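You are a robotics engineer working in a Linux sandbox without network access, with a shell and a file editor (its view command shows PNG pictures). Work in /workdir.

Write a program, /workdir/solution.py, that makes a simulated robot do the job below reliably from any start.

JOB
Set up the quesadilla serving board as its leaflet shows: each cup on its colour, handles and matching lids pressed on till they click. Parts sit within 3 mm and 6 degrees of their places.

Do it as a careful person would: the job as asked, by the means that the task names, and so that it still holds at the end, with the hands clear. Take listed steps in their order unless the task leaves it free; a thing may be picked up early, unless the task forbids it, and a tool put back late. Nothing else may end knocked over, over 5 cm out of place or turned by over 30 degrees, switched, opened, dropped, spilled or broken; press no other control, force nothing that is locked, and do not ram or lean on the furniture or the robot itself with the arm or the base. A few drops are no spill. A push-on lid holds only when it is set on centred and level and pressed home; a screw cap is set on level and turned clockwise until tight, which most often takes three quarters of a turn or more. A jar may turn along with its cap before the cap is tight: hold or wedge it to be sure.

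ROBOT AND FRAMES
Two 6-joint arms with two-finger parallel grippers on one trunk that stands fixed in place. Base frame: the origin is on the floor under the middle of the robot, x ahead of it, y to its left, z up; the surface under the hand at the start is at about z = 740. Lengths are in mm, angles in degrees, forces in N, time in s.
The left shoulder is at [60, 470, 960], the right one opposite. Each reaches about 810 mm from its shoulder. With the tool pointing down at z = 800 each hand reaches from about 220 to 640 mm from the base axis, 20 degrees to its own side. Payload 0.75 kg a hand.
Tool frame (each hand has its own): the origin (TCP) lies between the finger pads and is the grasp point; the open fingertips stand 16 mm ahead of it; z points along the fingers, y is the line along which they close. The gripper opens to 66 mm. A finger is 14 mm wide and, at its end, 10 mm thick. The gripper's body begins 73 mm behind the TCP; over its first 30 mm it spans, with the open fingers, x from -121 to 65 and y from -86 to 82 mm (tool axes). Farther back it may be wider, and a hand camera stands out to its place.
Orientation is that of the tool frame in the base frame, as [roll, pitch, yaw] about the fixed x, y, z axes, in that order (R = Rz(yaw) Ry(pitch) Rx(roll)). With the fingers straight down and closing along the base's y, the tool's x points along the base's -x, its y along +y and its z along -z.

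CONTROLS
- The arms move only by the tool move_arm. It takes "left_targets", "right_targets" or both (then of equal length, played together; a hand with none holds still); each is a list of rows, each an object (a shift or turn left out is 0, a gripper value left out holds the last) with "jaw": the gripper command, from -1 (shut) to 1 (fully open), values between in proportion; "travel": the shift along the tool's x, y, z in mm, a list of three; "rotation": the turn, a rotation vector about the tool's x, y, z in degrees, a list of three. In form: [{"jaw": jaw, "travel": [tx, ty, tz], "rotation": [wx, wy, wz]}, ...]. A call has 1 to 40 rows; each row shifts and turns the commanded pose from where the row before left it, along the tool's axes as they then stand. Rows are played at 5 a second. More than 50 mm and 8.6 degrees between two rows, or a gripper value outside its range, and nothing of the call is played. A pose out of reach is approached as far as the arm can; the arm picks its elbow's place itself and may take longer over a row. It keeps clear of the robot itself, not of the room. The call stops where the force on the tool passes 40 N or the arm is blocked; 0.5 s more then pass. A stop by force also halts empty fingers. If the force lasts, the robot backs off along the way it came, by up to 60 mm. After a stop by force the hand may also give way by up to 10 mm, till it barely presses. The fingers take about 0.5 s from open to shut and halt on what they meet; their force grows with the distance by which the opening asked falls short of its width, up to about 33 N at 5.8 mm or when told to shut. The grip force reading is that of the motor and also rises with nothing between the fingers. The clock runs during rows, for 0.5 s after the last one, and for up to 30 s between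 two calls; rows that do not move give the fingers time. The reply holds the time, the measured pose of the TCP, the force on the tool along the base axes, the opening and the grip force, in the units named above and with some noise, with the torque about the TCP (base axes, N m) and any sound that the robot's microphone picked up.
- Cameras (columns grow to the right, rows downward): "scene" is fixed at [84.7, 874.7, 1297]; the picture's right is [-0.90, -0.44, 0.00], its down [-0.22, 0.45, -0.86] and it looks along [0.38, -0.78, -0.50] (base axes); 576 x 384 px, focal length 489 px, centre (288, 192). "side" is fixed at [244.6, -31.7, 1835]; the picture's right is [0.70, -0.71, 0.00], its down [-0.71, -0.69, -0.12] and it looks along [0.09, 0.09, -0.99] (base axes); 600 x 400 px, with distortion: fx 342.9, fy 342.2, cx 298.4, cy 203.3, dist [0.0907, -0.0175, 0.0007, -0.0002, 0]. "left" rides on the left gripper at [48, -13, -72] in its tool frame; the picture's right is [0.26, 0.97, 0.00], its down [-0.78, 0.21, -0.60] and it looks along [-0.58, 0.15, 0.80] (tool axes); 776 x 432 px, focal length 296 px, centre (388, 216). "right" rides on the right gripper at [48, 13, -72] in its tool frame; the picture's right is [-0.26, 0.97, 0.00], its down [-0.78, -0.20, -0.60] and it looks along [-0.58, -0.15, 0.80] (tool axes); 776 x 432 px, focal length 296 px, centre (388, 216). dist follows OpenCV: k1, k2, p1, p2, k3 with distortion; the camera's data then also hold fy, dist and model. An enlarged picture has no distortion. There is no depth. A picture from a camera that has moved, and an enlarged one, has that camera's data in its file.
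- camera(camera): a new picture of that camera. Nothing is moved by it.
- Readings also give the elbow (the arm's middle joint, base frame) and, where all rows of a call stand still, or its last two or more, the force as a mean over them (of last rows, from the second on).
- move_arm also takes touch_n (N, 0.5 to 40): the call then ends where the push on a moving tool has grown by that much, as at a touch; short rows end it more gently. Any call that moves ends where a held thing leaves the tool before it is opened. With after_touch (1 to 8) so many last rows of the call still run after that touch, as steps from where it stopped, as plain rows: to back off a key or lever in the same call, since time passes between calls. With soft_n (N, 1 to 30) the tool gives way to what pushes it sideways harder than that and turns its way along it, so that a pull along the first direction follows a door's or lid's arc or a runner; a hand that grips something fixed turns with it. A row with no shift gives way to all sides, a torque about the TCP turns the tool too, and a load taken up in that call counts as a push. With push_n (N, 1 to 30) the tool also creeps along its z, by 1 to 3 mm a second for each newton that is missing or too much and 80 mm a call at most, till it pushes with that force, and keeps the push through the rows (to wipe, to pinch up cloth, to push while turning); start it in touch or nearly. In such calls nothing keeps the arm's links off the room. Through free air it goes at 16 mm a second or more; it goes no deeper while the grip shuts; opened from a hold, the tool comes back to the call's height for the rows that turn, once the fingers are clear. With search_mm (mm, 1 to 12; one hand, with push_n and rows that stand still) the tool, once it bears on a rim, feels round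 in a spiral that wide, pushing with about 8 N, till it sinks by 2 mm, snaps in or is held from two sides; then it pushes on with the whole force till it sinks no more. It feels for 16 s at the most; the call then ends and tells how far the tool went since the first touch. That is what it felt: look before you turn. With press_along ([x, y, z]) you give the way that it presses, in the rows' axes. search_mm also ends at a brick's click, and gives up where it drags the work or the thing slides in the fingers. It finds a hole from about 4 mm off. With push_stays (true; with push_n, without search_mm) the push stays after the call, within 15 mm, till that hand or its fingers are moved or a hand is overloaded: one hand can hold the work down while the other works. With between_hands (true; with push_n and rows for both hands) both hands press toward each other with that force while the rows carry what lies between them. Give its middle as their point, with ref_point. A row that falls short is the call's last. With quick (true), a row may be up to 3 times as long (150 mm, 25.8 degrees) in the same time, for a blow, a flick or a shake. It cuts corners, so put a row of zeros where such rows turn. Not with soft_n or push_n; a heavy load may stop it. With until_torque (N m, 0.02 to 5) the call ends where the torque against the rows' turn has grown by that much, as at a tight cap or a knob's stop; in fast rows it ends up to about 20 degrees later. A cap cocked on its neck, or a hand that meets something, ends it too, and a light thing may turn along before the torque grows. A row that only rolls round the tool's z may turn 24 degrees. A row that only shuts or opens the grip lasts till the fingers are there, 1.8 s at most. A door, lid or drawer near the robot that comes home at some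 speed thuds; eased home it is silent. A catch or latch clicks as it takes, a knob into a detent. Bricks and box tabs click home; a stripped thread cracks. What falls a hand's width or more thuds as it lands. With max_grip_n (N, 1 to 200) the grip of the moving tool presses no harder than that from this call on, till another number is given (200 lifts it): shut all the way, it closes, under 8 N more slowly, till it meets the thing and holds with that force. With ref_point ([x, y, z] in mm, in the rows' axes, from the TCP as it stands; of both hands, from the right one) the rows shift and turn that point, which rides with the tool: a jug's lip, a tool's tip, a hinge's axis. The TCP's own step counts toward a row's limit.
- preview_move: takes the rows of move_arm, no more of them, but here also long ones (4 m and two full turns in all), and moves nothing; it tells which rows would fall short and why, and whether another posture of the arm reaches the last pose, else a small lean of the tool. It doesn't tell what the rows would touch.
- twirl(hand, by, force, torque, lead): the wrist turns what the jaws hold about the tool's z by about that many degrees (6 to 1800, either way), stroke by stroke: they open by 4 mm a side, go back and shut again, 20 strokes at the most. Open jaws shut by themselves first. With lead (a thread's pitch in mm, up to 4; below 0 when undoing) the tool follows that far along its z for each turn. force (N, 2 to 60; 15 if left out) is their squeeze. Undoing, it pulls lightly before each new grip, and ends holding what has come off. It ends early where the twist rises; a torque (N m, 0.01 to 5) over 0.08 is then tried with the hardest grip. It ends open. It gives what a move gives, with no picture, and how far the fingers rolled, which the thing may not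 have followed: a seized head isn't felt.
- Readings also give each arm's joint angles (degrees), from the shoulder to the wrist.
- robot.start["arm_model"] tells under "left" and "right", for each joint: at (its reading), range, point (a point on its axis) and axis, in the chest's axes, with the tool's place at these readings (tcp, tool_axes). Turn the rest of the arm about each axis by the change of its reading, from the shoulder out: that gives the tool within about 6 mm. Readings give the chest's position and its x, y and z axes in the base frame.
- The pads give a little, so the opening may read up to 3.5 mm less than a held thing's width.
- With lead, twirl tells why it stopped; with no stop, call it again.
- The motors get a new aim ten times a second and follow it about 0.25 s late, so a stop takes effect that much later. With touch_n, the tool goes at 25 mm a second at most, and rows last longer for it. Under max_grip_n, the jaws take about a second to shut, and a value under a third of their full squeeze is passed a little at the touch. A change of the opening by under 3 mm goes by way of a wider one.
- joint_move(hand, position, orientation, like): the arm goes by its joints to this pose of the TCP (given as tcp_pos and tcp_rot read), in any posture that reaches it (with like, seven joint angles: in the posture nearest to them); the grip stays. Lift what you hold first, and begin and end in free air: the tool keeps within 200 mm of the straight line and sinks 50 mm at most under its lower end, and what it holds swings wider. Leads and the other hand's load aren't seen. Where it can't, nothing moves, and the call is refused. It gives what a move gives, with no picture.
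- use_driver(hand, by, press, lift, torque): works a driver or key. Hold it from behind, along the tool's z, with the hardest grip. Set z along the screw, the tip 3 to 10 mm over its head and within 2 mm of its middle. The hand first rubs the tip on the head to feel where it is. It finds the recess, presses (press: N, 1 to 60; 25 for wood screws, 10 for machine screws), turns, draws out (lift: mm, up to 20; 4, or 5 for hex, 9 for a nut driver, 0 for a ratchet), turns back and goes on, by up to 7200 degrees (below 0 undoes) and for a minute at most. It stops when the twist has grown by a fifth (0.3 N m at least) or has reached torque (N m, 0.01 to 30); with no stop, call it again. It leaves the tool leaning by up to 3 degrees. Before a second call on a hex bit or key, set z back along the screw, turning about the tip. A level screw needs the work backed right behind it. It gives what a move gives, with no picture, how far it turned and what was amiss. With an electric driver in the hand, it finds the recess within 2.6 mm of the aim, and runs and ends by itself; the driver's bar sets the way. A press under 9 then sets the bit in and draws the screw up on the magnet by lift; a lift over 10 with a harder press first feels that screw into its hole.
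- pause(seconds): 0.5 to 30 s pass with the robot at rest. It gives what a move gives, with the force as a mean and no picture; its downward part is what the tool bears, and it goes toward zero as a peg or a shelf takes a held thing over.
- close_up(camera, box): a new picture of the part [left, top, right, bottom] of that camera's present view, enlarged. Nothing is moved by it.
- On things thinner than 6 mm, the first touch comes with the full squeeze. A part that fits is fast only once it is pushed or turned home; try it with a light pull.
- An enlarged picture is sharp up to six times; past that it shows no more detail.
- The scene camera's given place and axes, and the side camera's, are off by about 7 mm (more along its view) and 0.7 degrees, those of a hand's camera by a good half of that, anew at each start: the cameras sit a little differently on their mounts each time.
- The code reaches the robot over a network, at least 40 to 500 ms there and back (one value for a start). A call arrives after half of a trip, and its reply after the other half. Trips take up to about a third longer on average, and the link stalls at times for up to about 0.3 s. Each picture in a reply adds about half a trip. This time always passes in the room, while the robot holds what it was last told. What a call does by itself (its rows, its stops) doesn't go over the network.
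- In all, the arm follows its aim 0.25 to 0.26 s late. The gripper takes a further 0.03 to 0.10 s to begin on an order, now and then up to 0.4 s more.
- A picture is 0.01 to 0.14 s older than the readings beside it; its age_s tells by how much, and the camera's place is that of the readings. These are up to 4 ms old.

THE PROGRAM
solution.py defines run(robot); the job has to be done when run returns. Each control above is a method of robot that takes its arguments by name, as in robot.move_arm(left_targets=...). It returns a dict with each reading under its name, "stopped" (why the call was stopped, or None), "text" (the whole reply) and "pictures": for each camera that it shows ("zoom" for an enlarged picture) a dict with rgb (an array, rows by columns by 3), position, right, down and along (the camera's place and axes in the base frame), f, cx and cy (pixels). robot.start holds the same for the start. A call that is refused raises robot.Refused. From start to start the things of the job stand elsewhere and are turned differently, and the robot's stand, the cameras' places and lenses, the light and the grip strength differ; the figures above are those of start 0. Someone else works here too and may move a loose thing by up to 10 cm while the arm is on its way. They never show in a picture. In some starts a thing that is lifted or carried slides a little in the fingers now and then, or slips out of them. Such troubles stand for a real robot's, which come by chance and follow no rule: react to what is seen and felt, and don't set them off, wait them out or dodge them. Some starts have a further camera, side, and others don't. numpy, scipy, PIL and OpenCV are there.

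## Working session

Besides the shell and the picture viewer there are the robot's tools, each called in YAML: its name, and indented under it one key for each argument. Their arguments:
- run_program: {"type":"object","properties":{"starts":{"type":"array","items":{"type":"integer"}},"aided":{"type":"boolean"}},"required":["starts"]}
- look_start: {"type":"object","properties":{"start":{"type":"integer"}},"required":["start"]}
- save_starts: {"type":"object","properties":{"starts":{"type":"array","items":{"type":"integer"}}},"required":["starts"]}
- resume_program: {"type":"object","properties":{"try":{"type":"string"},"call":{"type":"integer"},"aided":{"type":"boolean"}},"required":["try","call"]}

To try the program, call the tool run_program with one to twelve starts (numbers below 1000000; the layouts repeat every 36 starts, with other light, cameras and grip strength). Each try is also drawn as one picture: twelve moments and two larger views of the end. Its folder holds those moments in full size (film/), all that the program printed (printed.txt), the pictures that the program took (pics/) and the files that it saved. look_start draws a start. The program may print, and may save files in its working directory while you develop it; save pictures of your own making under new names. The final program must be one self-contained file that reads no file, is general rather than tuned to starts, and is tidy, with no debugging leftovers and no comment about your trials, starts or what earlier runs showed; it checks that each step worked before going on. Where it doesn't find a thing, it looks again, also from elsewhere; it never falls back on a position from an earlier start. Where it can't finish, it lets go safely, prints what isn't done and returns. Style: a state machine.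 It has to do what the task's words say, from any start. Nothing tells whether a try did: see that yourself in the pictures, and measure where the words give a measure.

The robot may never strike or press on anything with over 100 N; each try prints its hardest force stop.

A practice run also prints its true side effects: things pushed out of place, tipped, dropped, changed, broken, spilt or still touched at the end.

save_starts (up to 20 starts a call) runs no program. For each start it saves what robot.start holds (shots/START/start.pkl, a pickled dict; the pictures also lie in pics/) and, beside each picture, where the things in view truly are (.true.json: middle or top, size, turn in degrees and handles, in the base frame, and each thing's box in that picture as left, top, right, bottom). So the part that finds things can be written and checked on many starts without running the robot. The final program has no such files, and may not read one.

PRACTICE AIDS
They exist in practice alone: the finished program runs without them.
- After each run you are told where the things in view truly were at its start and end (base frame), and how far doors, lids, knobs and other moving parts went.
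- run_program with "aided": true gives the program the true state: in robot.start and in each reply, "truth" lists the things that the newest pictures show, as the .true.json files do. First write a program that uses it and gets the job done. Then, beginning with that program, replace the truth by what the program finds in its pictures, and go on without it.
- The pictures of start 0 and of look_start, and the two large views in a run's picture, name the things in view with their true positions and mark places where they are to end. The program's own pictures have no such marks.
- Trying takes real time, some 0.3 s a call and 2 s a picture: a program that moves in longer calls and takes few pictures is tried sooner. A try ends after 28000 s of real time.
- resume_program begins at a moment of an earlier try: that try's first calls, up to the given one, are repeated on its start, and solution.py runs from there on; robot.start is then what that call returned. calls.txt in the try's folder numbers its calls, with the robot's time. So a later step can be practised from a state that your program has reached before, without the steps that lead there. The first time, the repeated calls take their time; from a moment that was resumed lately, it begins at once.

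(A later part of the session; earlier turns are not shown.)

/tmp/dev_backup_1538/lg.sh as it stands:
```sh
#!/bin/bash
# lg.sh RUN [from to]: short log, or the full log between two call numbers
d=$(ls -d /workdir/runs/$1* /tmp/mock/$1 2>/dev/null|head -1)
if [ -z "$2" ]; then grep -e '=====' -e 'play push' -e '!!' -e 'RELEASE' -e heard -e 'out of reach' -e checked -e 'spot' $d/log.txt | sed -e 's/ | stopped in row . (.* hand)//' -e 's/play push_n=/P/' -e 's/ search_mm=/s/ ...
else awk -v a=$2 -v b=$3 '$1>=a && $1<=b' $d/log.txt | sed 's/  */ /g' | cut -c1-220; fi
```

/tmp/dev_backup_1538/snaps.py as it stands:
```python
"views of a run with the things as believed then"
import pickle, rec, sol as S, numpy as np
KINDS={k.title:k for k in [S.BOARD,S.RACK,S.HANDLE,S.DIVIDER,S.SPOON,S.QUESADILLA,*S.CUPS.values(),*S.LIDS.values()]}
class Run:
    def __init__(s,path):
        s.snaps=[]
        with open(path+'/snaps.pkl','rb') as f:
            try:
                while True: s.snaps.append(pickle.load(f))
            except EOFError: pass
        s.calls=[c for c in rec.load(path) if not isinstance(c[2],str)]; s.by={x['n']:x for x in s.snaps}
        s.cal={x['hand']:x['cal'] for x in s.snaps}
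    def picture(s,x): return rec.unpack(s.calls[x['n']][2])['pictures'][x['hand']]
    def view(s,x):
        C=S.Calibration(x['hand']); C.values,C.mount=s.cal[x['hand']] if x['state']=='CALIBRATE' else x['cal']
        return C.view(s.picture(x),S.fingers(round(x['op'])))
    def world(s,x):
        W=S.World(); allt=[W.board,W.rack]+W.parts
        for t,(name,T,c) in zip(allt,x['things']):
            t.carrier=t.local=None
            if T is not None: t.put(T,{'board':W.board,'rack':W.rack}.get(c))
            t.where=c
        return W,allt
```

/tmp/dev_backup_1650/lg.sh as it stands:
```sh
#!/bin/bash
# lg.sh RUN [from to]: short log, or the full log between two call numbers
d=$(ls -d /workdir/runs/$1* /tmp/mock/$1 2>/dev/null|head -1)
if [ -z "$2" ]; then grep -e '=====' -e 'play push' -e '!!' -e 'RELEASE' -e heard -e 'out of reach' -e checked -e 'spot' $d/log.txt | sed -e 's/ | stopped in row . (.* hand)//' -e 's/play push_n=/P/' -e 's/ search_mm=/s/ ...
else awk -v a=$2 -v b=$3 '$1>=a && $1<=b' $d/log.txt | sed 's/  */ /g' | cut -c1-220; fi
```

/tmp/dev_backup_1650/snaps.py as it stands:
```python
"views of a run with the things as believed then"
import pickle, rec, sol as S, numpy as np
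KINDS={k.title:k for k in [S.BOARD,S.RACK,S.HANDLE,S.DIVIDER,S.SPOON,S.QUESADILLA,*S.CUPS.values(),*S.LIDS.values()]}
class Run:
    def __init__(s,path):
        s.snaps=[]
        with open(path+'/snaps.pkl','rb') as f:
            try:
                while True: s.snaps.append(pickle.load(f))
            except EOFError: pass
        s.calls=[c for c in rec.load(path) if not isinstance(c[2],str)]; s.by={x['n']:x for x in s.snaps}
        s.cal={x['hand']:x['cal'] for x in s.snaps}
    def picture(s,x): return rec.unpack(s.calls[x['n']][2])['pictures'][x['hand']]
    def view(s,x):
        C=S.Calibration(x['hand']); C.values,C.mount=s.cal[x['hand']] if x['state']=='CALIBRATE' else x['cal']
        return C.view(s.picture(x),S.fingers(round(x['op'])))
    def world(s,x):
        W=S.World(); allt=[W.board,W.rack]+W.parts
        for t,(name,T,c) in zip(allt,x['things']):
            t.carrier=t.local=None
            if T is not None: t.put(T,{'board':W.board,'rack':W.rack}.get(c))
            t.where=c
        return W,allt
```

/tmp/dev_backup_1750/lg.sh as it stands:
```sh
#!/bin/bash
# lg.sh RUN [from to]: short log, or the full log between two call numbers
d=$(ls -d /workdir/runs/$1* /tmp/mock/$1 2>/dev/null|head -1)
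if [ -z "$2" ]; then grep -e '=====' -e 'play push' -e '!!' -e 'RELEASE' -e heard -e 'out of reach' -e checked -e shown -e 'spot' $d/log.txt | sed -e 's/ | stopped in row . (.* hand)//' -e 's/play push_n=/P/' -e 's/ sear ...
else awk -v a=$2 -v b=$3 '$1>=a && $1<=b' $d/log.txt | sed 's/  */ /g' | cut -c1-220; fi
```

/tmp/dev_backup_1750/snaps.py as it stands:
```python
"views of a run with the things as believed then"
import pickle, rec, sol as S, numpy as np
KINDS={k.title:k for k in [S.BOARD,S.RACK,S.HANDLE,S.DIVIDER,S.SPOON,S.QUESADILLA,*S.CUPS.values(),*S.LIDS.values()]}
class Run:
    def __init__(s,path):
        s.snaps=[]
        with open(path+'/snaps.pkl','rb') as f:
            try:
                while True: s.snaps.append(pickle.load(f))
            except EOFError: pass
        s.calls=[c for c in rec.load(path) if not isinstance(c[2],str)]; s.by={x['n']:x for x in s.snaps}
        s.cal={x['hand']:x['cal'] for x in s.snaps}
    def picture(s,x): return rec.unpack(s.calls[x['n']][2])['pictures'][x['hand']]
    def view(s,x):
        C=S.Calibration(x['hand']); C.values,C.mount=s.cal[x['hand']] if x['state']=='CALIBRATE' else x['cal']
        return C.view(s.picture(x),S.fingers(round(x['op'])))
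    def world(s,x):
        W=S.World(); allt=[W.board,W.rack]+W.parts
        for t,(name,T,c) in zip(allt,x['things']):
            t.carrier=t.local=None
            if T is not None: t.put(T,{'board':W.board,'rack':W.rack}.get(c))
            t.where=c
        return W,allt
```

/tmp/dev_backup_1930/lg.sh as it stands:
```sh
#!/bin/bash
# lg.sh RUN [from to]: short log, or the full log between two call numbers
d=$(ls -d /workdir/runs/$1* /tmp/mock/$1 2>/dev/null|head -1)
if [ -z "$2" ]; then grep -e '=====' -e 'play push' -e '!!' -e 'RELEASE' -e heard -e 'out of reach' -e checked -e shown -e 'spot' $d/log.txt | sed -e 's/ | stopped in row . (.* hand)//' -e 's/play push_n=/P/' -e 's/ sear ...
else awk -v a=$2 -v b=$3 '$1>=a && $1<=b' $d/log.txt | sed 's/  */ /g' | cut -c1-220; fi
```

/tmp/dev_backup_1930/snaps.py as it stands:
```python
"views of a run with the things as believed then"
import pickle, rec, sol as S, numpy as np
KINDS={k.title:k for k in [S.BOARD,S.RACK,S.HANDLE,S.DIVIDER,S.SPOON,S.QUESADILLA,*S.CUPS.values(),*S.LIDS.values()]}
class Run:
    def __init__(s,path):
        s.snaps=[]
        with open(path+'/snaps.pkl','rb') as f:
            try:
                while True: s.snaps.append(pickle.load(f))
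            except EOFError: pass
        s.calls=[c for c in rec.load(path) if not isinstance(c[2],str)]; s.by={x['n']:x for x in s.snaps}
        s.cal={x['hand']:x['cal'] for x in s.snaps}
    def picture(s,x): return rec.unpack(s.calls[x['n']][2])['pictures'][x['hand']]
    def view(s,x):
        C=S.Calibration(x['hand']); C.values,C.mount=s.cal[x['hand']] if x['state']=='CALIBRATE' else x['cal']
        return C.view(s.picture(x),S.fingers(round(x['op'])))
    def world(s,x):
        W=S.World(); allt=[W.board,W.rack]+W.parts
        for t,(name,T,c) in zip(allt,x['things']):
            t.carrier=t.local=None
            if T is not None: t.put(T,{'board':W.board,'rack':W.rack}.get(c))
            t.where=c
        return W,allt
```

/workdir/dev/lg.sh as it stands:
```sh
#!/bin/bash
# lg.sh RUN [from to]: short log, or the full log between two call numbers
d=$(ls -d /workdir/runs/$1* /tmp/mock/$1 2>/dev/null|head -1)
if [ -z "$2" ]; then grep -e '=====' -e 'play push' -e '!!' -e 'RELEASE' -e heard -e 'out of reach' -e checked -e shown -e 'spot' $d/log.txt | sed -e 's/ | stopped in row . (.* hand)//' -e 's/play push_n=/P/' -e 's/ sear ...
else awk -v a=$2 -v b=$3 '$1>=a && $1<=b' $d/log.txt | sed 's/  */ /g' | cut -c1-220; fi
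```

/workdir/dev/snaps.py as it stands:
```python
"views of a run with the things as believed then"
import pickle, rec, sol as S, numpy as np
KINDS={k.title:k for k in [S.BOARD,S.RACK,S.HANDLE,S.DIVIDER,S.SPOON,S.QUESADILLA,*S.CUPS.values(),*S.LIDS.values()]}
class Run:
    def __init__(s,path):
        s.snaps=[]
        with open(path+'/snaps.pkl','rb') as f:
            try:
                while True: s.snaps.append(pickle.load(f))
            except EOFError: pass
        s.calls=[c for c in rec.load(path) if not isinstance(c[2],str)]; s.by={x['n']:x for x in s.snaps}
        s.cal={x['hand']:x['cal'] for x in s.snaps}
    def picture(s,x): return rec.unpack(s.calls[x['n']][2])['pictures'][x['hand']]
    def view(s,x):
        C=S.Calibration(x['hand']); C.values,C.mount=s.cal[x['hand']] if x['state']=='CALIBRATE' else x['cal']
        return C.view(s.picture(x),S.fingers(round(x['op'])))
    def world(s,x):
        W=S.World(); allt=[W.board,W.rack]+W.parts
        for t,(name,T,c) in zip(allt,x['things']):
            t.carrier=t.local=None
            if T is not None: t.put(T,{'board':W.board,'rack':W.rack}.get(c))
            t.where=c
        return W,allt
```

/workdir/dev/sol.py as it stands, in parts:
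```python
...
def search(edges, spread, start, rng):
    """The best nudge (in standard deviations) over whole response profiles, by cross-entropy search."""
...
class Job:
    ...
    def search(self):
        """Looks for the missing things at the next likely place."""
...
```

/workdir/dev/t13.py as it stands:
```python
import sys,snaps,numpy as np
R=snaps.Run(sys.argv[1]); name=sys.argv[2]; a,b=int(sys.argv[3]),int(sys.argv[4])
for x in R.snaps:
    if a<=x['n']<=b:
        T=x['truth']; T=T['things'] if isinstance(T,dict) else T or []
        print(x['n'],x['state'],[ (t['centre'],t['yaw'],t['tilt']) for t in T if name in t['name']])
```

```bash
cd /workdir/dev; bash lg.sh 022_start43 700 905 | grep -v -e 'fit .* board' -e fingers | cut -c1-150 | awk '!/move r/' | head -230
```

```text
700 fit 260 quesadilla sup 0.72 seen 412 share 0.99 d [ 1.7 -1.1 -0.3 0.2 -0.0 -0.0] at [386.9 165.3 763.5]
700 checked quesadilla [ 1.7 -1.1 -0.3 0.2 -0.0 -0.0] ok TRUE [ 1.0 -0.5 0.1] yaw 0 tilt 0
700 ===== quesadilla from [568.0 372.2 741.8] to [-68.5 0.0] left cost 1.4 lean 0 open 25
701 move l 11 [541.3 372.1 864.8] err [ 1.4 -0.5 0.2] 0.3 Fz 0.7 op 65.9 
702 fit 261 quesadilla sup 0.81 seen 207 share 1.00 d [-0.3 -0.2 -0.4 0.1 0.0 -0.8] at [567.7 372.0 741.6]
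703 move l 4 [571.0 371.9 826.6] err [ 1.1 -0.9 0.1] 0.2 Fz 1.0 op 65.9 
704 fit 262 quesadilla sup 0.84 seen 361 share 0.86 d [-2.7 -0.1 -0.5 0.0 0.0 0.2] at [565.0 371.9 741.5]
704 -- GRASP
705 move l 4 [568.3 371.8 814.5] err [0.2 2.6 0.9] 0.4 Fz 2.2 op 25.0 
706 move l 5 [568.3 371.9 799.5] err [-1.3 -0.4 1.6] 0.2 Fz 2.5 op 25.0 
707 move l 3 [568.3 371.9 794.5] err [-0.5 -0.9 -0.6] 0.1 Fz 1.3 op 25.0 
708 play max_grip_n=15 [567.9 371.1 794.5] op 13.4 grip 15.6 F [-5.5 0.9 0.6] 
709 move l 3 [567.9 371.1 802.5] err [-0.3 0.2 2.7] 0.1 Fz -3.1 op 13.4 
710 move l 5 [567.9 371.1 839.5] err [-0.6 0.4 -0.5] 0.1 Fz -3.8 op 13.4 
710 -- SHOW
711 move l 16 [422.9 90.0 916.0] err [-3.5 2.7 -1.3] 0.1 Fz -2.2 op 13.4 
717 fit 263 quesadilla sup 0.72 seen 295 share 0.70 d [-0.5 0.1 2.3 0.3 0.3 0.1] at [416.0 92.6 864.4]
717 fit 264 quesadilla sup 0.75 seen 298 share 0.71 d [-11.5 -0.1 3.0 0.2 13.0 0.1] at [416.0 92.5 863.6]
717 fit 265 quesadilla sup 0.75 seen 288 share 0.71 d [10.5 -0.0 2.9 0.3 -9.9 0.2] at [416.1 92.6 863.5]
717 fit 266 quesadilla sup 0.76 seen 296 share 0.70 d [-21.7 -0.1 7.3 0.2 21.0 0.0] at [416.0 92.5 863.7]
717 fit 267 quesadilla sup 0.73 seen 298 share 0.72 d [ 20.6 -0.0 7.5 0.3 -20.2 0.2] at [416.1 92.5 864.0]
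717 shown quesadilla [-0.5 -0.1 1.6 0.2 -9.0 0.1]
717 -- ALIGN
718 move l 1 [419.5 91.2 914.6] err [-0.3 -2.1 3.4] 0.5 Fz -2.3 op 13.4 
720 move l 7 [394.9 196.1 892.4] err [ 0.0 -1.1 1.0] 0.3 Fz 1.9 op 13.4 
722 move l 5 [394.8 196.3 859.4] err [0.8 0.2 0.5] 0.4 Fz 2.1 op 13.4 
724 move l 2 [394.6 196.5 854.4] err [ 1.6 -0.4 0.0] 0.4 Fz 1.2 op 13.4 
724 -- INSERT
725 move l 2 [394.6 196.5 851.4] err [-0.0 0.8 -1.2] 0.5 Fz 2.1 op 13.4 
726 move l 11 [394.6 196.5 818.4] err [0.1 0.1 2.3] 0.8 Fz 6.1 op 13.4 
728 move l 3 [394.6 196.3 815.3] err [ 0.7 -0.4 4.5] 0.9 Fz 4.6 op 13.4 
729 move l 2 [394.6 196.3 815.3] err [-1.7 -1.5 1.4] 0.4 Fz 5.2 op 13.5 
730 move l 2 [394.6 196.3 815.3] err [-0.5 -1.0 0.3] 0.6 Fz 6.2 op 13.5 
731 move l 2 [394.6 196.3 815.3] err [-0.4 -0.9 -0.9] 0.5 Fz 5.5 op 13.5 
732 move l 2 [394.6 196.3 814.5] err [-0.4 -0.8 -0.3] 0.3 Fz 5.6 op 13.4 
733 move l 1 [394.6 196.3 814.2] err [-0.3 -0.8 -0.0] 0.3 Fz 5.8 op 13.4 
733 -- RELEASE height -0.2 off [-0.1 -0.9]
734 play max_grip_n=200.0 [394.4 195.1 814.6] op 19.2 grip 0.1 F [-2.4 1.5 -1.1] 
734 -- WITHDRAW
735 move l 3 [394.4 195.1 822.6] err [2.8 2.0 0.2] 0.8 Fz -2.4 op 19.2 
736 move l 4 [394.4 195.1 846.6] err [-2.9 2.2 -3.2] 0.1 Fz -3.5 op 19.2 
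737 move l 4 [372.3 194.3 888.5] err [-2.6 3.7 -5.1] 0.3 Fz -1.8 op 65.5 
737 -- CHECK
738 move l 15 [397.7 167.0 877.9] err [-0.4 0.9 -3.2] 0.5 Fz 1.3 op 65.5 
740 move l 9 [413.8 186.3 917.9] err [-0.8 0.3 -0.2] 0.3 Fz -0.6 op 65.5 
741 fit 273 quesadilla sup 0.93 seen 411 share 1.00 d [ 5.5 -0.8 -0.0 -0.2 -0.0 -0.2] at [389.2 194.8 763.7]
741 checked quesadilla [ 5.5 -0.8 -0.0 -0.2 -0.0 -0.2] NOT OK TRUE [ 4.6 -0.6 0.1] yaw 0 tilt 0
741 ===== quesadilla from [389.2 194.8 763.7] to [-68.5 0.0] left cost 4.5 lean 0 open 20
742 move l 11 [362.5 193.6 886.7] err [ 0.4 1.6 -0.5] 0.6 Fz -0.7 op 65.5 
743 fit 275 quesadilla sup 0.90 seen 138 share 0.72 d [-0.1 -0.2 -0.0 0.0 -0.0 0.2] at [389.2 194.7 764.1]
744 move l 4 [392.5 195.1 849.1] err [-1.5 2.2 -1.0] 0.4 Fz 1.3 op 65.5 
745 fit 277 quesadilla sup 0.91 seen 253 share 0.65 d [-0.1 -0.1 0.0 0.0 0.0 -0.1] at [389.1 194.5 764.0]
745 -- GRASP
746 move l 3 [392.4 194.9 837.0] err [ 1.6 -0.0 -0.1] 0.7 Fz 1.4 op 19.4 
747 move l 2 [392.4 194.9 834.0] err [-0.1 0.1 -0.6] 0.1 Fz 0.7 op 19.4 
748 move l 3 [392.4 194.9 822.0] err [ 0.3 -0.5 0.1] 0.4 Fz 2.2 op 19.4 
749 move l 3 [392.4 194.9 817.0] err [ 0.5 -0.9 0.7] 0.6 Fz 1.7 op 19.4 
750 play max_grip_n=15 [393.0 194.2 817.6] op 13.5 grip 12.6 F [-0.8 1.5 -0.3] 
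751 move l 3 [393.0 194.2 825.6] err [-1.5 1.0 -3.0] 0.1 Fz -4.2 op 13.5 
752 move l 5 [393.0 194.2 862.6] err [-2.3 1.7 -3.2] 0.2 Fz -3.9 op 13.5 
752 -- SHOW
753 move l 8 [423.9 90.0 916.6] err [-1.4 0.1 -1.7] 0.2 Fz -1.1 op 13.5 
759 fit 278 quesadilla sup 0.76 seen 299 share 0.71 d [ 0.7 0.0 -0.5 0.3 2.4 0.2] at [419.4 90.3 860.7]
759 fit 279 quesadilla sup 0.76 seen 297 share 0.71 d [-11.0 0.0 1.0 0.3 17.1 0.1] at [419.4 90.3 860.7]
759 fit 280 quesadilla sup 0.77 seen 295 share 0.71 d [ 12.3 0.0 1.1 0.3 -11.8 0.2] at [419.4 90.3 860.8]
759 fit 281 quesadilla sup 0.73 seen 299 share 0.70 d [-21.9 0.0 5.6 0.3 17.7 -0.0] at [419.3 90.3 860.8]
759 fit 282 quesadilla sup 0.67 seen 296 share 0.72 d [ 19.3 0.4 -3.2 0.3 -16.5 0.3] at [411.7 90.7 855.2]
759 shown quesadilla [ 0.6 0.0 -0.4 0.4 3.2 0.2]
759 -- ALIGN
760 move l 1 [422.5 88.8 914.6] err [ 0.8 -1.2 3.9] 0.4 Fz -2.3 op 13.5 
762 move l 7 [383.9 195.7 896.9] err [ 3.7 -0.7 2.0] 0.2 Fz 0.9 op 13.5 
764 move l 5 [383.6 195.7 863.2] err [-0.2 -0.0 1.3] 0.4 Fz 2.2 op 13.5 
766 move l 3 [383.7 195.6 858.4] err [-1.3 0.5 0.6] 0.3 Fz 2.0 op 13.5 
766 -- INSERT
767 move l 2 [383.7 195.6 855.4] err [-0.2 -0.1 -0.0] 0.5 Fz -0.4 op 13.5 
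768 move l 11 [383.7 195.6 822.4] err [ 0.1 1.2 -0.2] 0.3 Fz 2.2 op 13.5 
770 move l 2 [383.7 195.8 819.2] err [ 1.7 -0.6 0.3] 0.4 Fz 1.1 op 13.5 
771 move l 1 [383.7 195.8 819.2] err [ 1.0 -0.9 0.3] 0.4 Fz 4.2 op 13.5 
772 move l 1 [383.7 195.8 819.2] err [ 0.9 -1.0 0.2] 0.3 Fz 3.3 op 13.5 
773 move l 1 [383.7 195.8 819.2] err [ 0.8 -1.0 0.0] 0.3 Fz 3.7 op 13.5 
774 move l 1 [383.7 195.8 819.2] err [ 0.7 -0.9 -0.1] 0.3 Fz 3.8 op 13.5 
775 move l 1 [383.7 195.8 819.1] err [-0.2 -0.6 -1.1] 0.3 Fz 4.2 op 13.5 
775 -- RELEASE height -0.2 off [ 0.0 -0.7]
776 play max_grip_n=200.0 [383.7 195.4 818.0] op 19.6 grip 0.1 F [-1.4 1.6 1.0] 
776 -- WITHDRAW
777 move l 3 [383.7 195.4 826.0] err [-1.5 -2.1 -0.8] 0.4 Fz -3.0 op 19.6 
778 move l 4 [383.7 195.4 850.0] err [-2.6 5.0 -2.9] 0.3 Fz -4.0 op 19.6 
779 move l 4 [350.3 194.2 885.8] err [-2.6 4.7 -4.8] 0.3 Fz -1.8 op 66.0 
779 -- CHECK
780 move l 17 [397.9 167.1 877.8] err [-2.5 3.2 -0.0] 0.3 Fz -0.1 op 66.0 
782 move l 9 [414.1 186.4 917.8] err [-3.1 3.5 -3.2] 0.3 Fz -1.1 op 66.0 
783 fit 288 quesadilla sup 0.73 seen 411 share 0.98 d [-2.4 -0.9 -0.3 0.1 -0.0 -0.3] at [381.3 194.3 763.4]
783 checked quesadilla [-2.4 -0.9 -0.3 0.1 -0.0 -0.3] NOT OK TRUE [-3.4 -0.2 0.1] yaw 0 tilt 0
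783 ===== quesadilla from [381.3 194.3 763.4] to [-68.5 0.0] left cost 6.3 lean 16 open 20
784 move l 13 [339.4 191.9 876.8] err [-0.5 1.8 -2.5] 0.2 Fz -1.6 op 66.0 
785 fit 290 quesadilla sup 0.75 seen 136 share 0.71 d [-0.1 -0.3 0.0 0.0 -0.0 0.1] at [380.9 193.8 763.6]
786 move l 4 [376.7 193.5 848.5] err [2.3 0.7 0.7] 0.3 Fz 1.5 op 66.0 
787 fit 292 quesadilla sup 0.75 seen 235 share 0.62 d [-0.0 -0.1 0.0 -0.0 0.0 -0.1] at [380.8 193.7 763.8]
787 -- GRASP
788 move l 4 [379.3 193.6 837.0] err [ 2.2 -2.1 4.0] 0.9 Fz 2.0 op 19.7 
789 move l 3 [379.6 193.6 834.1] err [-1.3 -1.2 -0.6] 0.6 Fz 2.2 op 19.7 
790 move l 2 [379.6 193.6 833.5] err [-1.2 -0.6 -0.2] 0.5 Fz 0.0 op 19.7 
791 move l 2 [379.6 193.6 833.3] err [-0.9 -0.0 -0.0] 0.4 Fz 0.7 op 19.7 
792 move l 1 [379.6 193.6 833.3] err [-0.4 -0.2 -0.1] 0.4 Fz 0.4 op 19.7 
793 move l 3 [381.5 193.7 822.3] err [ 0.1 -0.7 2.4] 0.7 Fz 1.1 op 19.7 
794 move l 3 [381.5 193.7 817.3] err [ 1.6 -1.6 1.1] 0.8 Fz 2.6 op 19.7 
795 move l 2 [381.5 193.7 817.3] err [ 1.7 -0.4 0.7] 0.7 Fz 2.4 op 19.7 
796 play max_grip_n=15 [382.9 193.0 818.1] op 11.0 grip 14.5 F [-0.5 0.8 0.0] 
797 move l 3 [382.9 193.0 826.1] err [-1.9 1.4 -4.8] 0.3 Fz -3.2 op 11.0 
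798 move l 5 [382.9 193.0 863.1] err [-3.1 1.9 -8.5] 0.5 Fz -4.4 op 11.0 
798 -- SHOW
799 move l 8 [422.1 90.0 917.3] err [-2.5 2.9 -5.2] 0.3 Fz -0.4 op 11.0 
805 fit 293 quesadilla sup 0.67 seen 277 share 0.65 d [ 0.2 -0.8 -0.6 -0.1 -3.6 0.4] at [417.4 91.8 857.4]
805 fit 294 quesadilla sup 0.67 seen 278 share 0.65 d [-11.6 -0.8 1.4 -0.1 11.2 0.4] at [417.3 91.8 857.4]
805 fit 295 quesadilla sup 0.67 seen 270 share 0.65 d [ 11.8 -0.5 1.0 0.1 -12.6 0.5] at [417.4 92.1 857.8]
805 fit 296 quesadilla sup 0.51 seen 298 share 0.70 d [-8.5 0.9 -4.1 0.4 9.6 -0.3] at [434.5 93.4 855.4]
805 fit 297 quesadilla sup 0.62 seen 275 share 0.67 d [ 22.8 -0.6 4.8 -0.1 -14.9 0.5] at [417.3 91.9 857.5]
805 shown quesadilla [ 0.1 -0.8 -0.5 -0.1 -3.8 0.4]
805 -- ALIGN
806 move l 1 [419.5 91.2 912.0] err [-0.8 -1.4 3.0] 0.3 Fz -2.0 op 11.0 
808 move l 7 [388.8 196.1 897.4] err [ 0.0 -1.4 0.0] 0.4 Fz 0.6 op 11.0 
810 move l 5 [388.8 196.2 863.8] err [ 1.1 -0.6 2.6] 0.4 Fz 2.1 op 11.0 
812 move l 3 [388.7 196.2 858.7] err [-0.0 0.3 0.9] 0.5 Fz 1.7 op 11.0 
812 -- INSERT
813 move l 2 [388.7 196.2 855.7] err [ 0.5 -0.0 -0.8] 0.3 Fz 1.6 op 11.0 
814 move l 11 [388.7 196.2 822.7] err [-0.2 0.2 -0.1] 0.5 Fz 1.8 op 11.0 
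816 move l 2 [388.9 196.3 819.8] err [1.5 0.2 0.9] 0.7 Fz 1.1 op 11.0 
817 move l 2 [388.9 196.3 819.8] err [1.5 0.2 0.8] 0.7 Fz 3.9 op 11.0 
818 move l 2 [388.9 196.3 819.8] err [ 1.4 -0.3 0.6] 0.9 Fz 4.4 op 11.0 
819 move l 2 [388.9 196.3 819.8] err [ 0.8 -0.4 -0.1] 0.7 Fz 4.0 op 11.0 
819 -- RELEASE height 0.9 off [ 1.4 -0.7]
820 play max_grip_n=200.0 [389.7 195.4 819.8] op 19.7 grip 0.0 F [-1.0 0.6 0.1] 
820 -- WITHDRAW
821 move l 3 [389.7 195.4 827.8] err [-1.0 -0.0 -3.6] 0.4 Fz -4.4 op 19.7 
822 move l 4 [389.7 195.4 851.8] err [-2.9 2.4 -4.9] 0.5 Fz -3.5 op 19.7 
823 move l 4 [349.1 193.6 881.6] err [-3.0 -0.3 -2.5] 0.0 Fz -2.3 op 65.8 
823 -- CHECK
824 move l 18 [397.7 166.8 877.9] err [-3.2 0.7 -1.9] 0.2 Fz -0.7 op 65.8 
826 move l 9 [413.9 186.1 917.9] err [-2.8 1.7 -4.8] 0.5 Fz -1.8 op 65.8 
827 fit 303 quesadilla sup 0.74 seen 411 share 1.00 d [ 2.7 1.9 -0.1 0.0 0.0 -0.5] at [386.0 197.5 763.8]
827 checked quesadilla [ 2.7 1.9 -0.1 0.0 0.0 -0.5] NOT OK TRUE [1.7 1.5 0.1] yaw 0 tilt 0
827 ===== quesadilla from [386.0 197.5 763.8] to [-68.5 0.0] left cost 4.4 lean 0 open 20
828 move l 11 [359.4 196.1 886.8] err [ 2.0 -0.6 1.2] 0.4 Fz -1.5 op 65.8 
829 fit 305 quesadilla sup 0.75 seen 138 share 0.72 d [-0.5 -2.6 0.0 -0.0 -0.0 0.3] at [385.7 195.0 764.0]
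830 move l 4 [389.1 195.2 849.0] err [0.2 0.8 1.0] 0.4 Fz 1.4 op 65.8 
831 fit 307 quesadilla sup 0.77 seen 251 share 0.65 d [ 0.1 -0.1 0.0 0.0 0.0 -0.1] at [385.8 194.7 764.0]
831 -- GRASP
832 move l 4 [389.2 194.9 837.0] err [ 2.5 -0.4 1.6] 0.5 Fz 2.9 op 19.6 
833 move l 3 [389.2 194.9 834.0] err [ 1.2 -0.3 1.1] 0.5 Fz 2.2 op 19.6 
834 move l 2 [389.2 194.9 834.0] err [-0.6 -0.5 0.3] 0.3 Fz 1.2 op 19.6 
835 move l 4 [389.2 194.9 822.0] err [ 0.4 -0.3 1.0] 0.5 Fz 2.7 op 19.6 
836 move l 3 [389.2 194.9 817.0] err [-0.1 0.1 0.3] 0.5 Fz 2.7 op 19.6 
837 play max_grip_n=15 [389.7 195.5 817.0] op 10.5 grip 15.8 F [-1.1 -0.1 0.3] 
838 move l 3 [389.7 195.5 825.0] err [-1.0 0.6 -3.1] 0.4 Fz -4.6 op 10.5 
839 move l 5 [389.7 195.5 862.0] err [-1.0 0.2 -3.5] 0.3 Fz -4.0 op 10.5 
839 -- SHOW
840 move l 8 [423.9 90.0 916.0] err [-3.8 -0.3 -3.7] 0.2 Fz -1.7 op 10.5 
846 fit 308 quesadilla sup 0.70 seen 283 share 0.65 d [ 1.3 -1.0 -1.2 -0.1 -1.5 0.3] at [417.3 88.8 858.1]
846 fit 309 quesadilla sup 0.70 seen 287 share 0.66 d [-10.3 -0.8 0.8 -0.1 11.9 0.3] at [417.3 89.0 858.7]
846 fit 310 quesadilla sup 0.70 seen 284 share 0.65 d [ 12.9 -1.0 0.5 -0.2 -16.3 0.4] at [417.2 88.8 858.1]
846 fit 311 quesadilla sup 0.47 seen 302 share 0.78 d [ 4.8 0.1 3.5 0.1 -2.4 0.0] at [440.5 89.9 870.1]
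846 fit 312 quesadilla sup 0.64 seen 277 share 0.66 d [ 22.5 -0.4 -6.0 -0.2 -14.5 0.4] at [410.5 89.5 849.1]
846 shown quesadilla [ 1.2 -1.0 -1.2 -0.1 -1.3 0.4]
846 -- ALIGN
847 move l 1 [420.2 88.5 912.2] err [ 1.5 -1.8 5.6] 0.3 Fz -3.2 op 10.5 
849 move l 7 [387.5 196.5 896.9] err [-1.8 1.7 1.7] 0.1 Fz 0.9 op 10.5 
851 move l 5 [387.3 196.5 863.1] err [2.3 0.3 1.1] 0.4 Fz 1.9 op 10.5 
853 move l 3 [387.2 196.5 858.1] err [ 0.4 -1.7 0.0] 0.5 Fz 1.8 op 10.5 
853 -- INSERT
854 move l 2 [387.2 196.5 855.1] err [ 0.7 -0.7 -0.1] 0.5 Fz 1.4 op 10.5 
855 move l 11 [387.2 196.5 822.1] err [ 0.9 0.2 -0.4] 0.5 Fz 1.5 op 10.5 
857 move l 2 [387.3 196.4 819.3] err [-1.9 0.4 -0.6] 0.1 Fz 1.0 op 10.5 
858 move l 1 [387.3 196.4 818.7] err [-1.1 -0.4 -0.3] 0.3 Fz 1.9 op 10.5 
859 move l 1 [387.3 196.4 818.4] err [-0.1 0.5 -0.2] 0.4 Fz 0.3 op 10.5 
859 -- RELEASE height -0.1 off [-0.2 0.5]
860 play max_grip_n=200.0 [388.6 196.6 818.2] op 18.7 grip 0.1 F [ 1.1 -0.8 -0.6] 
860 -- WITHDRAW
861 move l 3 [388.6 196.6 826.2] err [ 0.4 -0.7 -0.7] 0.3 Fz -3.4 op 18.7 
862 move l 4 [388.6 196.6 850.2] err [ 0.6 -0.0 -0.8] 0.3 Fz -4.1 op 18.7 
863 move l 4 [359.3 195.0 888.6] err [0.4 0.7 1.8] 0.5 Fz -1.8 op 66.1 
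863 -- CHECK
864 move l 16 [397.8 166.9 877.9] err [ 0.7 -0.3 0.2] 0.3 Fz -0.1 op 66.1 
866 move l 9 [413.9 186.2 917.9] err [ 0.2 -1.9 3.7] 0.2 Fz -2.4 op 66.1 
867 fit 318 quesadilla sup 0.75 seen 396 share 0.93 d [ 0.2 2.7 -0.0 -0.2 0.0 -0.2] at [383.6 198.1 763.8]
867 checked quesadilla [ 0.2 2.7 -0.0 -0.2 0.0 -0.2] NOT OK TRUE [-0.3 1.6 0.1] yaw 0 tilt 0
867 ===== quesadilla from [383.6 198.1 763.8] to [-68.5 0.0] left cost 5.2 lean 16 open 25
868 move l 9 [374.1 198.0 891.9] err [1.3 1.0 1.3] 0.5 Fz -0.9 op 66.1 
869 fit 320 quesadilla sup 0.69 seen 202 share 1.00 d [-2.1 -2.8 0.0 0.0 -0.0 0.4] at [381.6 195.4 764.0]
870 move l 4 [392.2 196.3 847.1] err [ 0.5 0.1 -0.5] 0.4 Fz 2.2 op 66.1 
871 fit 322 quesadilla sup 0.74 seen 334 share 0.87 d [ 2.3 -0.0 0.0 -0.0 0.0 -0.3] at [383.9 195.5 764.0]
871 -- GRASP
872 move l 3 [391.7 196.1 835.4] err [ 1.0 -0.5 -0.4] 0.4 Fz 2.8 op 24.9 
873 move l 4 [389.5 196.0 820.8] err [ 1.1 -0.5 -0.6] 0.4 Fz 2.7 op 24.9 
874 move l 2 [389.5 196.0 815.8] err [-0.9 0.3 -0.5] 0.4 Fz 2.3 op 24.9 
875 play max_grip_n=15 [391.2 195.2 817.9] op 10.5 grip 16.1 F [-4.8 3.6 0.1] 
876 move l 3 [391.2 195.2 825.9] err [-1.5 0.4 1.5] 0.1 Fz -2.9 op 10.5 
877 move l 5 [391.2 195.2 862.9] err [-0.3 0.4 -2.0] 0.3 Fz -4.5 op 10.5 
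877 -- SHOW
878 move l 35 [412.8 90.0 916.9] err [ 0.5 0.6 -0.8] 0.2 Fz -1.3 op 10.5 
884 fit 323 quesadilla sup 0.73 seen 309 share 0.76 d [ 0.7 -0.6 0.1 -0.0 1.1 0.3] at [420.1 91.4 862.1]
884 fit 324 quesadilla sup 0.73 seen 311 share 0.80 d [-11.2 1.1 2.3 0.5 16.0 -0.3] at [420.2 89.7 862.4]
884 fit 325 quesadilla sup 0.74 seen 307 share 0.76 d [ 12.6 -0.6 1.4 -0.0 -13.6 0.2] at [420.1 91.4 862.0]
884 fit 326 quesadilla sup 0.71 seen 311 share 0.77 d [-22.4 -0.6 6.5 0.0 23.8 0.2] at [420.2 91.3 861.7]
884 fit 327 quesadilla sup 0.62 seen 265 share 0.63 d [ 0.2 1.0 0.5 0.6 -3.6 -0.1] at [443.3 89.8 869.3]
884 shown quesadilla [ 0.7 -0.6 0.1 0.0 1.4 0.2]
884 -- ALIGN
885 move l 1 [413.6 91.4 918.0] err [ 1.0 -1.4 24.2] 2.8 Fz -1.2 op 10.5 
887 move l 35 [388.7 196.6 896.6] err [0.7 0.3 1.0] 0.4 Fz 1.6 op 10.5 
889 move l 5 [388.7 196.6 863.0] err [0.9 0.1 0.4] 0.5 Fz 2.3 op 10.5 
891 move l 2 [388.6 196.5 858.0] err [1.2 0.0 0.9] 0.5 Fz 1.8 op 10.5 
891 -- INSERT
892 move l 2 [388.6 196.5 855.0] err [ 1.1 -0.2 0.7] 0.5 Fz 1.5 op 10.5 
893 move l 12 [388.6 196.5 822.0] err [-0.8 0.5 -0.6] 0.6 Fz 0.8 op 10.5 
895 move l 2 [388.7 196.4 819.1] err [-0.8 0.8 0.4] 0.2 Fz 0.2 op 10.5 
896 move l 1 [388.7 196.4 819.1] err [-0.6 0.4 -0.3] 0.1 Fz 0.7 op 10.5 
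896 -- RELEASE height 0.7 off [-0.5 0.5]
897 play max_grip_n=200.0 [388.5 196.7 818.8] op 20.1 grip 0.1 F [ 1.3 -0.5 -1.1] 
897 -- WITHDRAW
898 move l 3 [388.5 196.7 826.8] err [ 0.2 -1.0 0.5] 0.3 Fz -2.8 op 20.1 
899 move l 4 [388.5 196.7 850.8] err [0.2 0.4 0.5] 0.3 Fz -3.8 op 20.1 
900 move l 4 [371.4 195.7 894.5] err [ 1.6 -0.1 0.8] 0.4 Fz -1.1 op 65.7 
900 -- CHECK
901 move l 15 [398.0 167.1 877.9] err [-0.9 -1.0 -0.1] 0.3 Fz 2.1 op 65.7 
903 move l 9 [414.1 186.3 917.9] err [-1.6 1.0 -4.1] 0.7 Fz -1.7 op 65.7 
904 fit 333 quesadilla sup 0.75 seen 407 share 0.96 d [-1.0 2.5 -0.1 -0.2 -0.0 -0.4] at [382.5 197.9 763.7]
904 checked quesadilla [-1.0 2.5 -0.1 -0.2 -0.0 -0.4] ok TRUE [-1.3 1.7 0.1] yaw 0 tilt 0
904 ===== quesadilla from [647.5 359.3 741.6] to [-97.5 0.0] left cost 5.6 lean 16 open 25
905 move l 20 [646.3 350.0 869.7] err [ 0.9 0.9 -0.1] 0.1 Fz -0.7 op 65.7 
```

```bash
cd /workdir/dev; bash lg.sh 022_start36 588 612 | cut -c1-200; cat > t14.py <<'E'
import glob,re
for f in sorted(glob.glob('/workdir/runs/0[12]*/log.txt')):
    L=open(f).read().split('\n'); part=None; g=None
    for i,l in enumerate(L):
        if '=====' in l: part=l.split('===== ')[1][:60]
        m=re.search(r'max_grip_n=(\d+) .*op ([\d.]+) grip ([\d.]+)',l)
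        if m and float(m[3])>5: g=m.groups(); gi=i
        if '!!' in l and ('left the' in l):
            print(f.split('/')[3],part,g,l[:100]); 
            for k in L[gi:i][-3:]: print('      ',k[:130])
E
python t14.py
```

```text
588 fit 210 board sup 0.67 seen 445 share 0.60 d [ 0.4 -0.0 -0.2 0.0 -0.0 -0.0] at [409.7 114.7 763.8]
589 move l 9 [439.6 114.1 918.7] err [0.9 2.3 1.7] 0.2 Fz -1.9 op 65.7 
590 fit 211 board sup 0.63 seen 536 share 0.71 d [ 0.1 0.1 -0.1 0.0 0.0 0.0] at [409.8 114.6 763.9]
590 fit 212 quesadilla sup 0.73 seen 411 share 0.99 d [-0.9 0.3 -0.4 -0.1 0.0 -0.2] at [410.8 124.8 763.5]
590 checked quesadilla [-0.9 0.3 -0.4 -0.1 0.0 -0.2] ok TRUE [0.0 0.5 0.1] yaw -1 tilt 0
590 ===== quesadilla from [580.7 439.6 741.9] to [-39.5 0.0] left cost 3.0 lean 0 open 25
591 move l 12 [554.4 444.3 864.9] err [-0.9 -2.9 -0.6] 0.3 Fz 0.1 op 65.7 
592 fit 213 quesadilla sup 0.68 seen 207 share 1.00 d [-3.6 -0.3 -1.6 -0.1 -0.0 -0.3] at [584.3 439.3 740.4]
593 move l 4 [587.6 438.6 825.4] err [-0.4 0.2 -0.0] 0.3 Fz -0.4 op 65.7 
594 fit 214 quesadilla sup 0.67 seen 371 share 0.88 d [ 1.1 0.1 -1.0 -0.1 -0.0 0.2] at [583.3 439.4 741.0]
594 -- GRASP
595 move l 3 [586.5 438.7 814.0] err [2.1 0.0 0.8] 0.1 Fz 3.0 op 25.3 
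596 move l 4 [586.5 438.7 799.0] err [1.0 0.1 2.4] 0.2 Fz 2.7 op 25.3 
597 move l 3 [586.5 438.7 794.0] err [1.3 0.2 0.7] 0.2 Fz 2.0 op 25.3 
598 play max_grip_n=15 [589.6 437.4 796.8] op 13.1 grip 16.0 F [-9.9 0.6 0.5] 
599 move l 3 [589.6 437.4 804.8] err [-1.7 -0.4 -5.0] 0.6 Fz -3.7 op 13.1 
600 move l 5 [589.6 437.4 841.8] err [-2.1 1.4 -3.1] 0.4 Fz -4.1 op 13.1 
600 -- SHOW
601 move l 18 [426.6 90.0 918.8] err [ 62.6 139.7 -6.8] 3.5 Fz 1.7 op 0.0 stopped in row 13 (left hand): the held thing left the tool
601 !! SHOW: the left arm did not get there: stopped in row 13 (left hand): the held thing left the tool; the commanded pose is now the measured one
601 -- RECOVER
603 play max_grip_n=200.0 [489.6 231.0 911.3] op 8.0 grip 0.0 F [ 1.9 -1.7 1.4] 
603 -- SEARCH
604 move l 1 [489.6 231.0 911.3] err [-1.2 -0.0 0.0] 0.3 Fz -0.6 op 8.0 
606 move l 13 [492.5 246.8 989.2] err [-0.4 1.9 1.9] 0.4 Fz -2.1 op 65.9 
608 move l 16 [464.6 237.5 989.2] err [ 0.9 -0.8 0.8] 0.2 Fz 1.1 op 65.9 
609 fit 215 quesadilla sup 0.19 seen 66 share 0.17 d [-0.6 -1.4 -0.2 -0.2 0.0 1.2] at [409.6 152.7 763.7]
609 spot quesadilla 0.33(560,306,160) 0.21(506,305,23) 0.20(714,14,118) 0.15(523,310,7) 0.15(711,33,133) 0.12(533,380,79) 0.12(684,61,133)
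609 ===== quesadilla from [574.6 406.1 741.7] to [-39.5 0.0] left cost 2.4 lean 0 open 25
610 move l 9 [548.3 410.5 864.7] err [0.6 1.5 2.5] 0.7 Fz 0.6 op 65.9 
611 fit 216 quesadilla sup 0.76 seen 207 share 1.00 d [-3.5 0.1 -0.9 0.0 -0.0 -0.7] at [578.0 405.4 741.1]
612 move l 4 [581.3 404.8 826.1] err [ 0.1 -1.9 -1.9] 0.3 Fz 0.6 op 65.9 
019_start15 white cup from [ 475.1 -193.3  739.5] to [54.0  0.0]  right  ('20', '50.7', '17.2') 394 !! SHOW: the right arm did not get there: stopped in row 13 (right hand): the held thing left th
       393 move r 5 [ 476.9 -190.8  824.5] err [-3.4 -2.0  1.5] 0.4 Fz -4.0 op 50.7 
       393 -- SHOW
       394 move r 11 [422.3 -90.0 901.5] err [-4.8 -0.8 -0.6] 0.3 Fz -0.7 op 11.7 stopped in row 13 (right hand): the held thing left the
020_start0 quesadilla from [570.4 372.7 741.6] to [-10.5   0.0]  left c ('15', '13.2', '15.2') 557 !! GRASP: the left arm did not get there: stopped in row 6 (left hand): the held thing left the 
       555 play max_grip_n=15 [575.3 372.3 794.8] op 13.2 grip 15.2 F [-3.6  1.1 -0.9] 
       556 move l 3 [575.3 372.3 802.8] err [0.9 0.3 3.8] 0.5 Fz -2.8 op 13.2 
       557 move l 5 [575.3 372.3 839.8] err [-2.0  0.7  2.4] 0.2 Fz -0.5 op 0.0 stopped in row 6 (left hand): the held thing left the too
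020_start11 red cup from [ 688.8 -189.5  739.7] to [ 54.0 -63.0]  right  ('20', '51.3', '19.2') 289 !! GRASP: the right arm did not get there: stopped in row 6 (right hand): the held thing left th
       287 play max_grip_n=20 [ 685.6 -189.9  777.7] op 51.3 grip 19.2 F [-4.1 -1.3  1.4] 
       288 move r 3 [ 685.6 -189.9  785.7] err [-0.8 -0.8 -1.6] 0.4 Fz -4.3 op 51.3 
       289 move r 5 [ 685.6 -189.9  822.7] err [-1.1  0.6 -0.0] 0.5 Fz -0.2 op 10.1 stopped in row 6 (right hand): the held thing left th
021_start11 red cup from [ 688.6 -189.9  739.7] to [ 54.0 -63.0]  right  ('20', '51.1', '18.4') 273 !! GRASP: the right arm did not get there: stopped in row 6 (right hand): the held thing left th
       271 play max_grip_n=20 [ 686.5 -190.3  779.2] op 51.1 grip 18.4 F [1.3 0.5 2.2] 
       272 move r 3 [ 686.5 -190.3  787.2] err [-0.5  1.0 -3.0] 0.5 Fz -4.7 op 51.1 
       273 move r 5 [ 686.5 -190.3  824.2] err [-0.2 -2.6 -3.6] 1.0 Fz 0.0 op 10.1 stopped in row 6 (right hand): the held thing left the
021_start11 green cup from [ 326.7 -219.1  741.3] to [54.0 63.0]  right  ('20', '50.1', '17.7') 338 !! GRASP: the right arm did not get there: stopped in row 6 (right hand): the held thing left th
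       336 play max_grip_n=20 [ 327.3 -218.0  779.1] op 50.1 grip 17.7 F [-2.1 -1.4 -0.2] 
       337 move r 3 [ 327.3 -218.0  787.1] err [-0.6  0.3 -2.9] 0.2 Fz -4.8 op 50.1 
       338 move r 5 [ 327.3 -218.0  824.1] err [-0.4 -1.7 -1.9] 0.2 Fz 0.1 op 14.7 stopped in row 6 (right hand): the held thing left the
021_start11 quesadilla from [482.1 312.3 741.8] to [-10.5   0.0]  left c ('15', '13.4', '14.7') 539 !! GRASP: the left arm did not get there: stopped in row 6 (left hand): the held thing left the 
       537 play max_grip_n=15 [482.4 308.2 794.1] op 13.4 grip 14.7 F [ 1.1 -0.6  0.9] 
       538 move l 3 [482.4 308.2 802.1] err [-0.6  0.4  1.6] 0.2 Fz -3.8 op 13.4 
       539 move l 5 [482.4 308.2 839.1] err [ 0.4 -0.4  2.6] 0.3 Fz -0.5 op 0.3 stopped in row 6 (left hand): the held thing left the too
021_start18 red cup from [ 363.4 -330.6  739.9] to [ 54.0 -63.0]  right  ('20', '51.4', '19.5') 280 !! ALIGN: the right arm did not get there: stopped in row 7 (right hand): the held thing left th
       279 move r 5 [ 367.2 -328.8  822.7] err [ 1.2  1.3 -2.8] 0.2 Fz -4.3 op 51.4 
       279 -- ALIGN
       280 move r 14 [323.9 -79.9 874.7] err [  37.1 -207.2    7.4] 26.8 Fz -1.2 op 15.4 stopped in row 7 (right hand): the held thing le
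022_start36 quesadilla from [580.7 439.6 741.9] to [-39.5   0.0]  left c ('15', '13.1', '16.0') 601 !! SHOW: the left arm did not get there: stopped in row 13 (left hand): the held thing left the 
       600 move l 5 [589.6 437.4 841.8] err [-2.1  1.4 -3.1] 0.4 Fz -4.1 op 13.1 
       600 -- SHOW
       601 move l 18 [426.6  90.0 918.8] err [ 62.6 139.7  -6.8] 3.5 Fz 1.7 op 0.0 stopped in row 13 (left hand): the held thing left the
```

```bash
cd /workdir/dev; python t13.py /workdir/runs/022_start36 quesad 594 640 | cut -c1-220; python - <<'E'
import snaps,cv2,numpy as np
R=snaps.Run('/workdir/runs/022_start36')
ims=[R.picture(R.by[n])['rgb'][...,::-1] for n in sorted(R.by) if 601<n<=611]
print([n for n in sorted(R.by) if 601<n<=611])
cv2.imwrite('/tmp/m.png',np.vstack([np.hstack(ims[:2]),np.hstack([ims[-1],ims[-1]*0])]))
print([t for t in R.by[609]['truth'] if 'ques' in t['name']])
E
```

```text
594 APPROACH [([582.0, 442.0, 770.0], -100.0, 0), ([575.0, 408.0, 770.0], -100.0, 0), ([412.0, 127.0, 790.0], -91.0, 0), ([632.0, 104.0, 766.0], 169.0, 0)]
607 SEARCH [([551.0, 304.0, 762.0], -109.0, 45), ([575.0, 408.0, 770.0], -100.0, 0), ([412.0, 127.0, 790.0], -91.0, 0), ([632.0, 104.0, 766.0], 169.0, 0)]
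609 SEARCH [([551.0, 304.0, 762.0], -109.0, 45), ([575.0, 408.0, 770.0], -100.0, 0), ([412.0, 127.0, 790.0], -91.0, 0), ([632.0, 104.0, 766.0], 169.0, 0)]
611 APPROACH [([551.0, 304.0, 762.0], -109.0, 45), ([575.0, 408.0, 770.0], -100.0, 0), ([412.0, 127.0, 790.0], -91.0, 0), ([632.0, 104.0, 766.0], 169.0, 0)]
613 APPROACH [([551.0, 304.0, 762.0], -109.0, 45), ([575.0, 408.0, 770.0], -100.0, 0), ([412.0, 127.0, 790.0], -91.0, 0), ([632.0, 104.0, 766.0], 169.0, 0)]
621 SHOW [([551.0, 304.0, 762.0], -109.0, 45), ([420.0, 91.0, 889.0], -90.0, 0), ([412.0, 127.0, 790.0], -91.0, 0), ([632.0, 104.0, 766.0], 169.0, 0)]
625 SHOW [([551.0, 304.0, 762.0], -109.0, 45), ([420.0, 90.0, 889.0], -90.0, 0), ([412.0, 127.0, 790.0], -91.0, 0), ([632.0, 104.0, 766.0], 169.0, 0)]
630 ALIGN [([551.0, 304.0, 762.0], -109.0, 45), ([411.0, 157.0, 870.0], -91.0, 4), ([412.0, 127.0, 790.0], -91.0, 0), ([632.0, 104.0, 766.0], 169.0, 0)]
632 ALIGN [([551.0, 304.0, 762.0], -109.0, 45), ([413.0, 156.0, 836.0], -91.0, 4), ([412.0, 127.0, 790.0], -91.0, 0), ([632.0, 104.0, 766.0], 169.0, 0)]
636 INSERT [([551.0, 304.0, 762.0], -109.0, 45), ([410.0, 156.0, 794.0], -91.0, 4), ([412.0, 127.0, 790.0], -91.0, 0), ([632.0, 104.0, 766.0], 169.0, 0)]
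[607, 609, 611]
[{'name': 'toasted quesadilla', 'centre': [551.0, 304.0, 762.0], 'size': [15.0, 103.0, 52.0], 'yaw': -109.0, 'tilt': 45, 'foot_top_z': [739.0, 786.0]}, {'name': 'toasted quesadilla', 'centre': [575.0, 408.0, 770.0], 'size': [15.0, 103.0, 52.0], 'yaw': -100.0, 'tilt': 0, 'foot_top_z': [744.0, 795.0]}, {'name': 'toasted quesadilla', 'centre': [412.0, 127.0, 790.0], 'size': [15.0, 103.0, 52.0], 'yaw': -91.0, 'tilt': 0, 'foot_top_z': [764.0, 815.0]}, {'name': 'toasted quesadilla', 'centre': [632.0, 104.0, 766.0], 'size': [15.0, 103.0, 52.0], 'yaw': 169.0, 'tilt': 0, 'foot_top_z': [740.0, 791.0]}]
```

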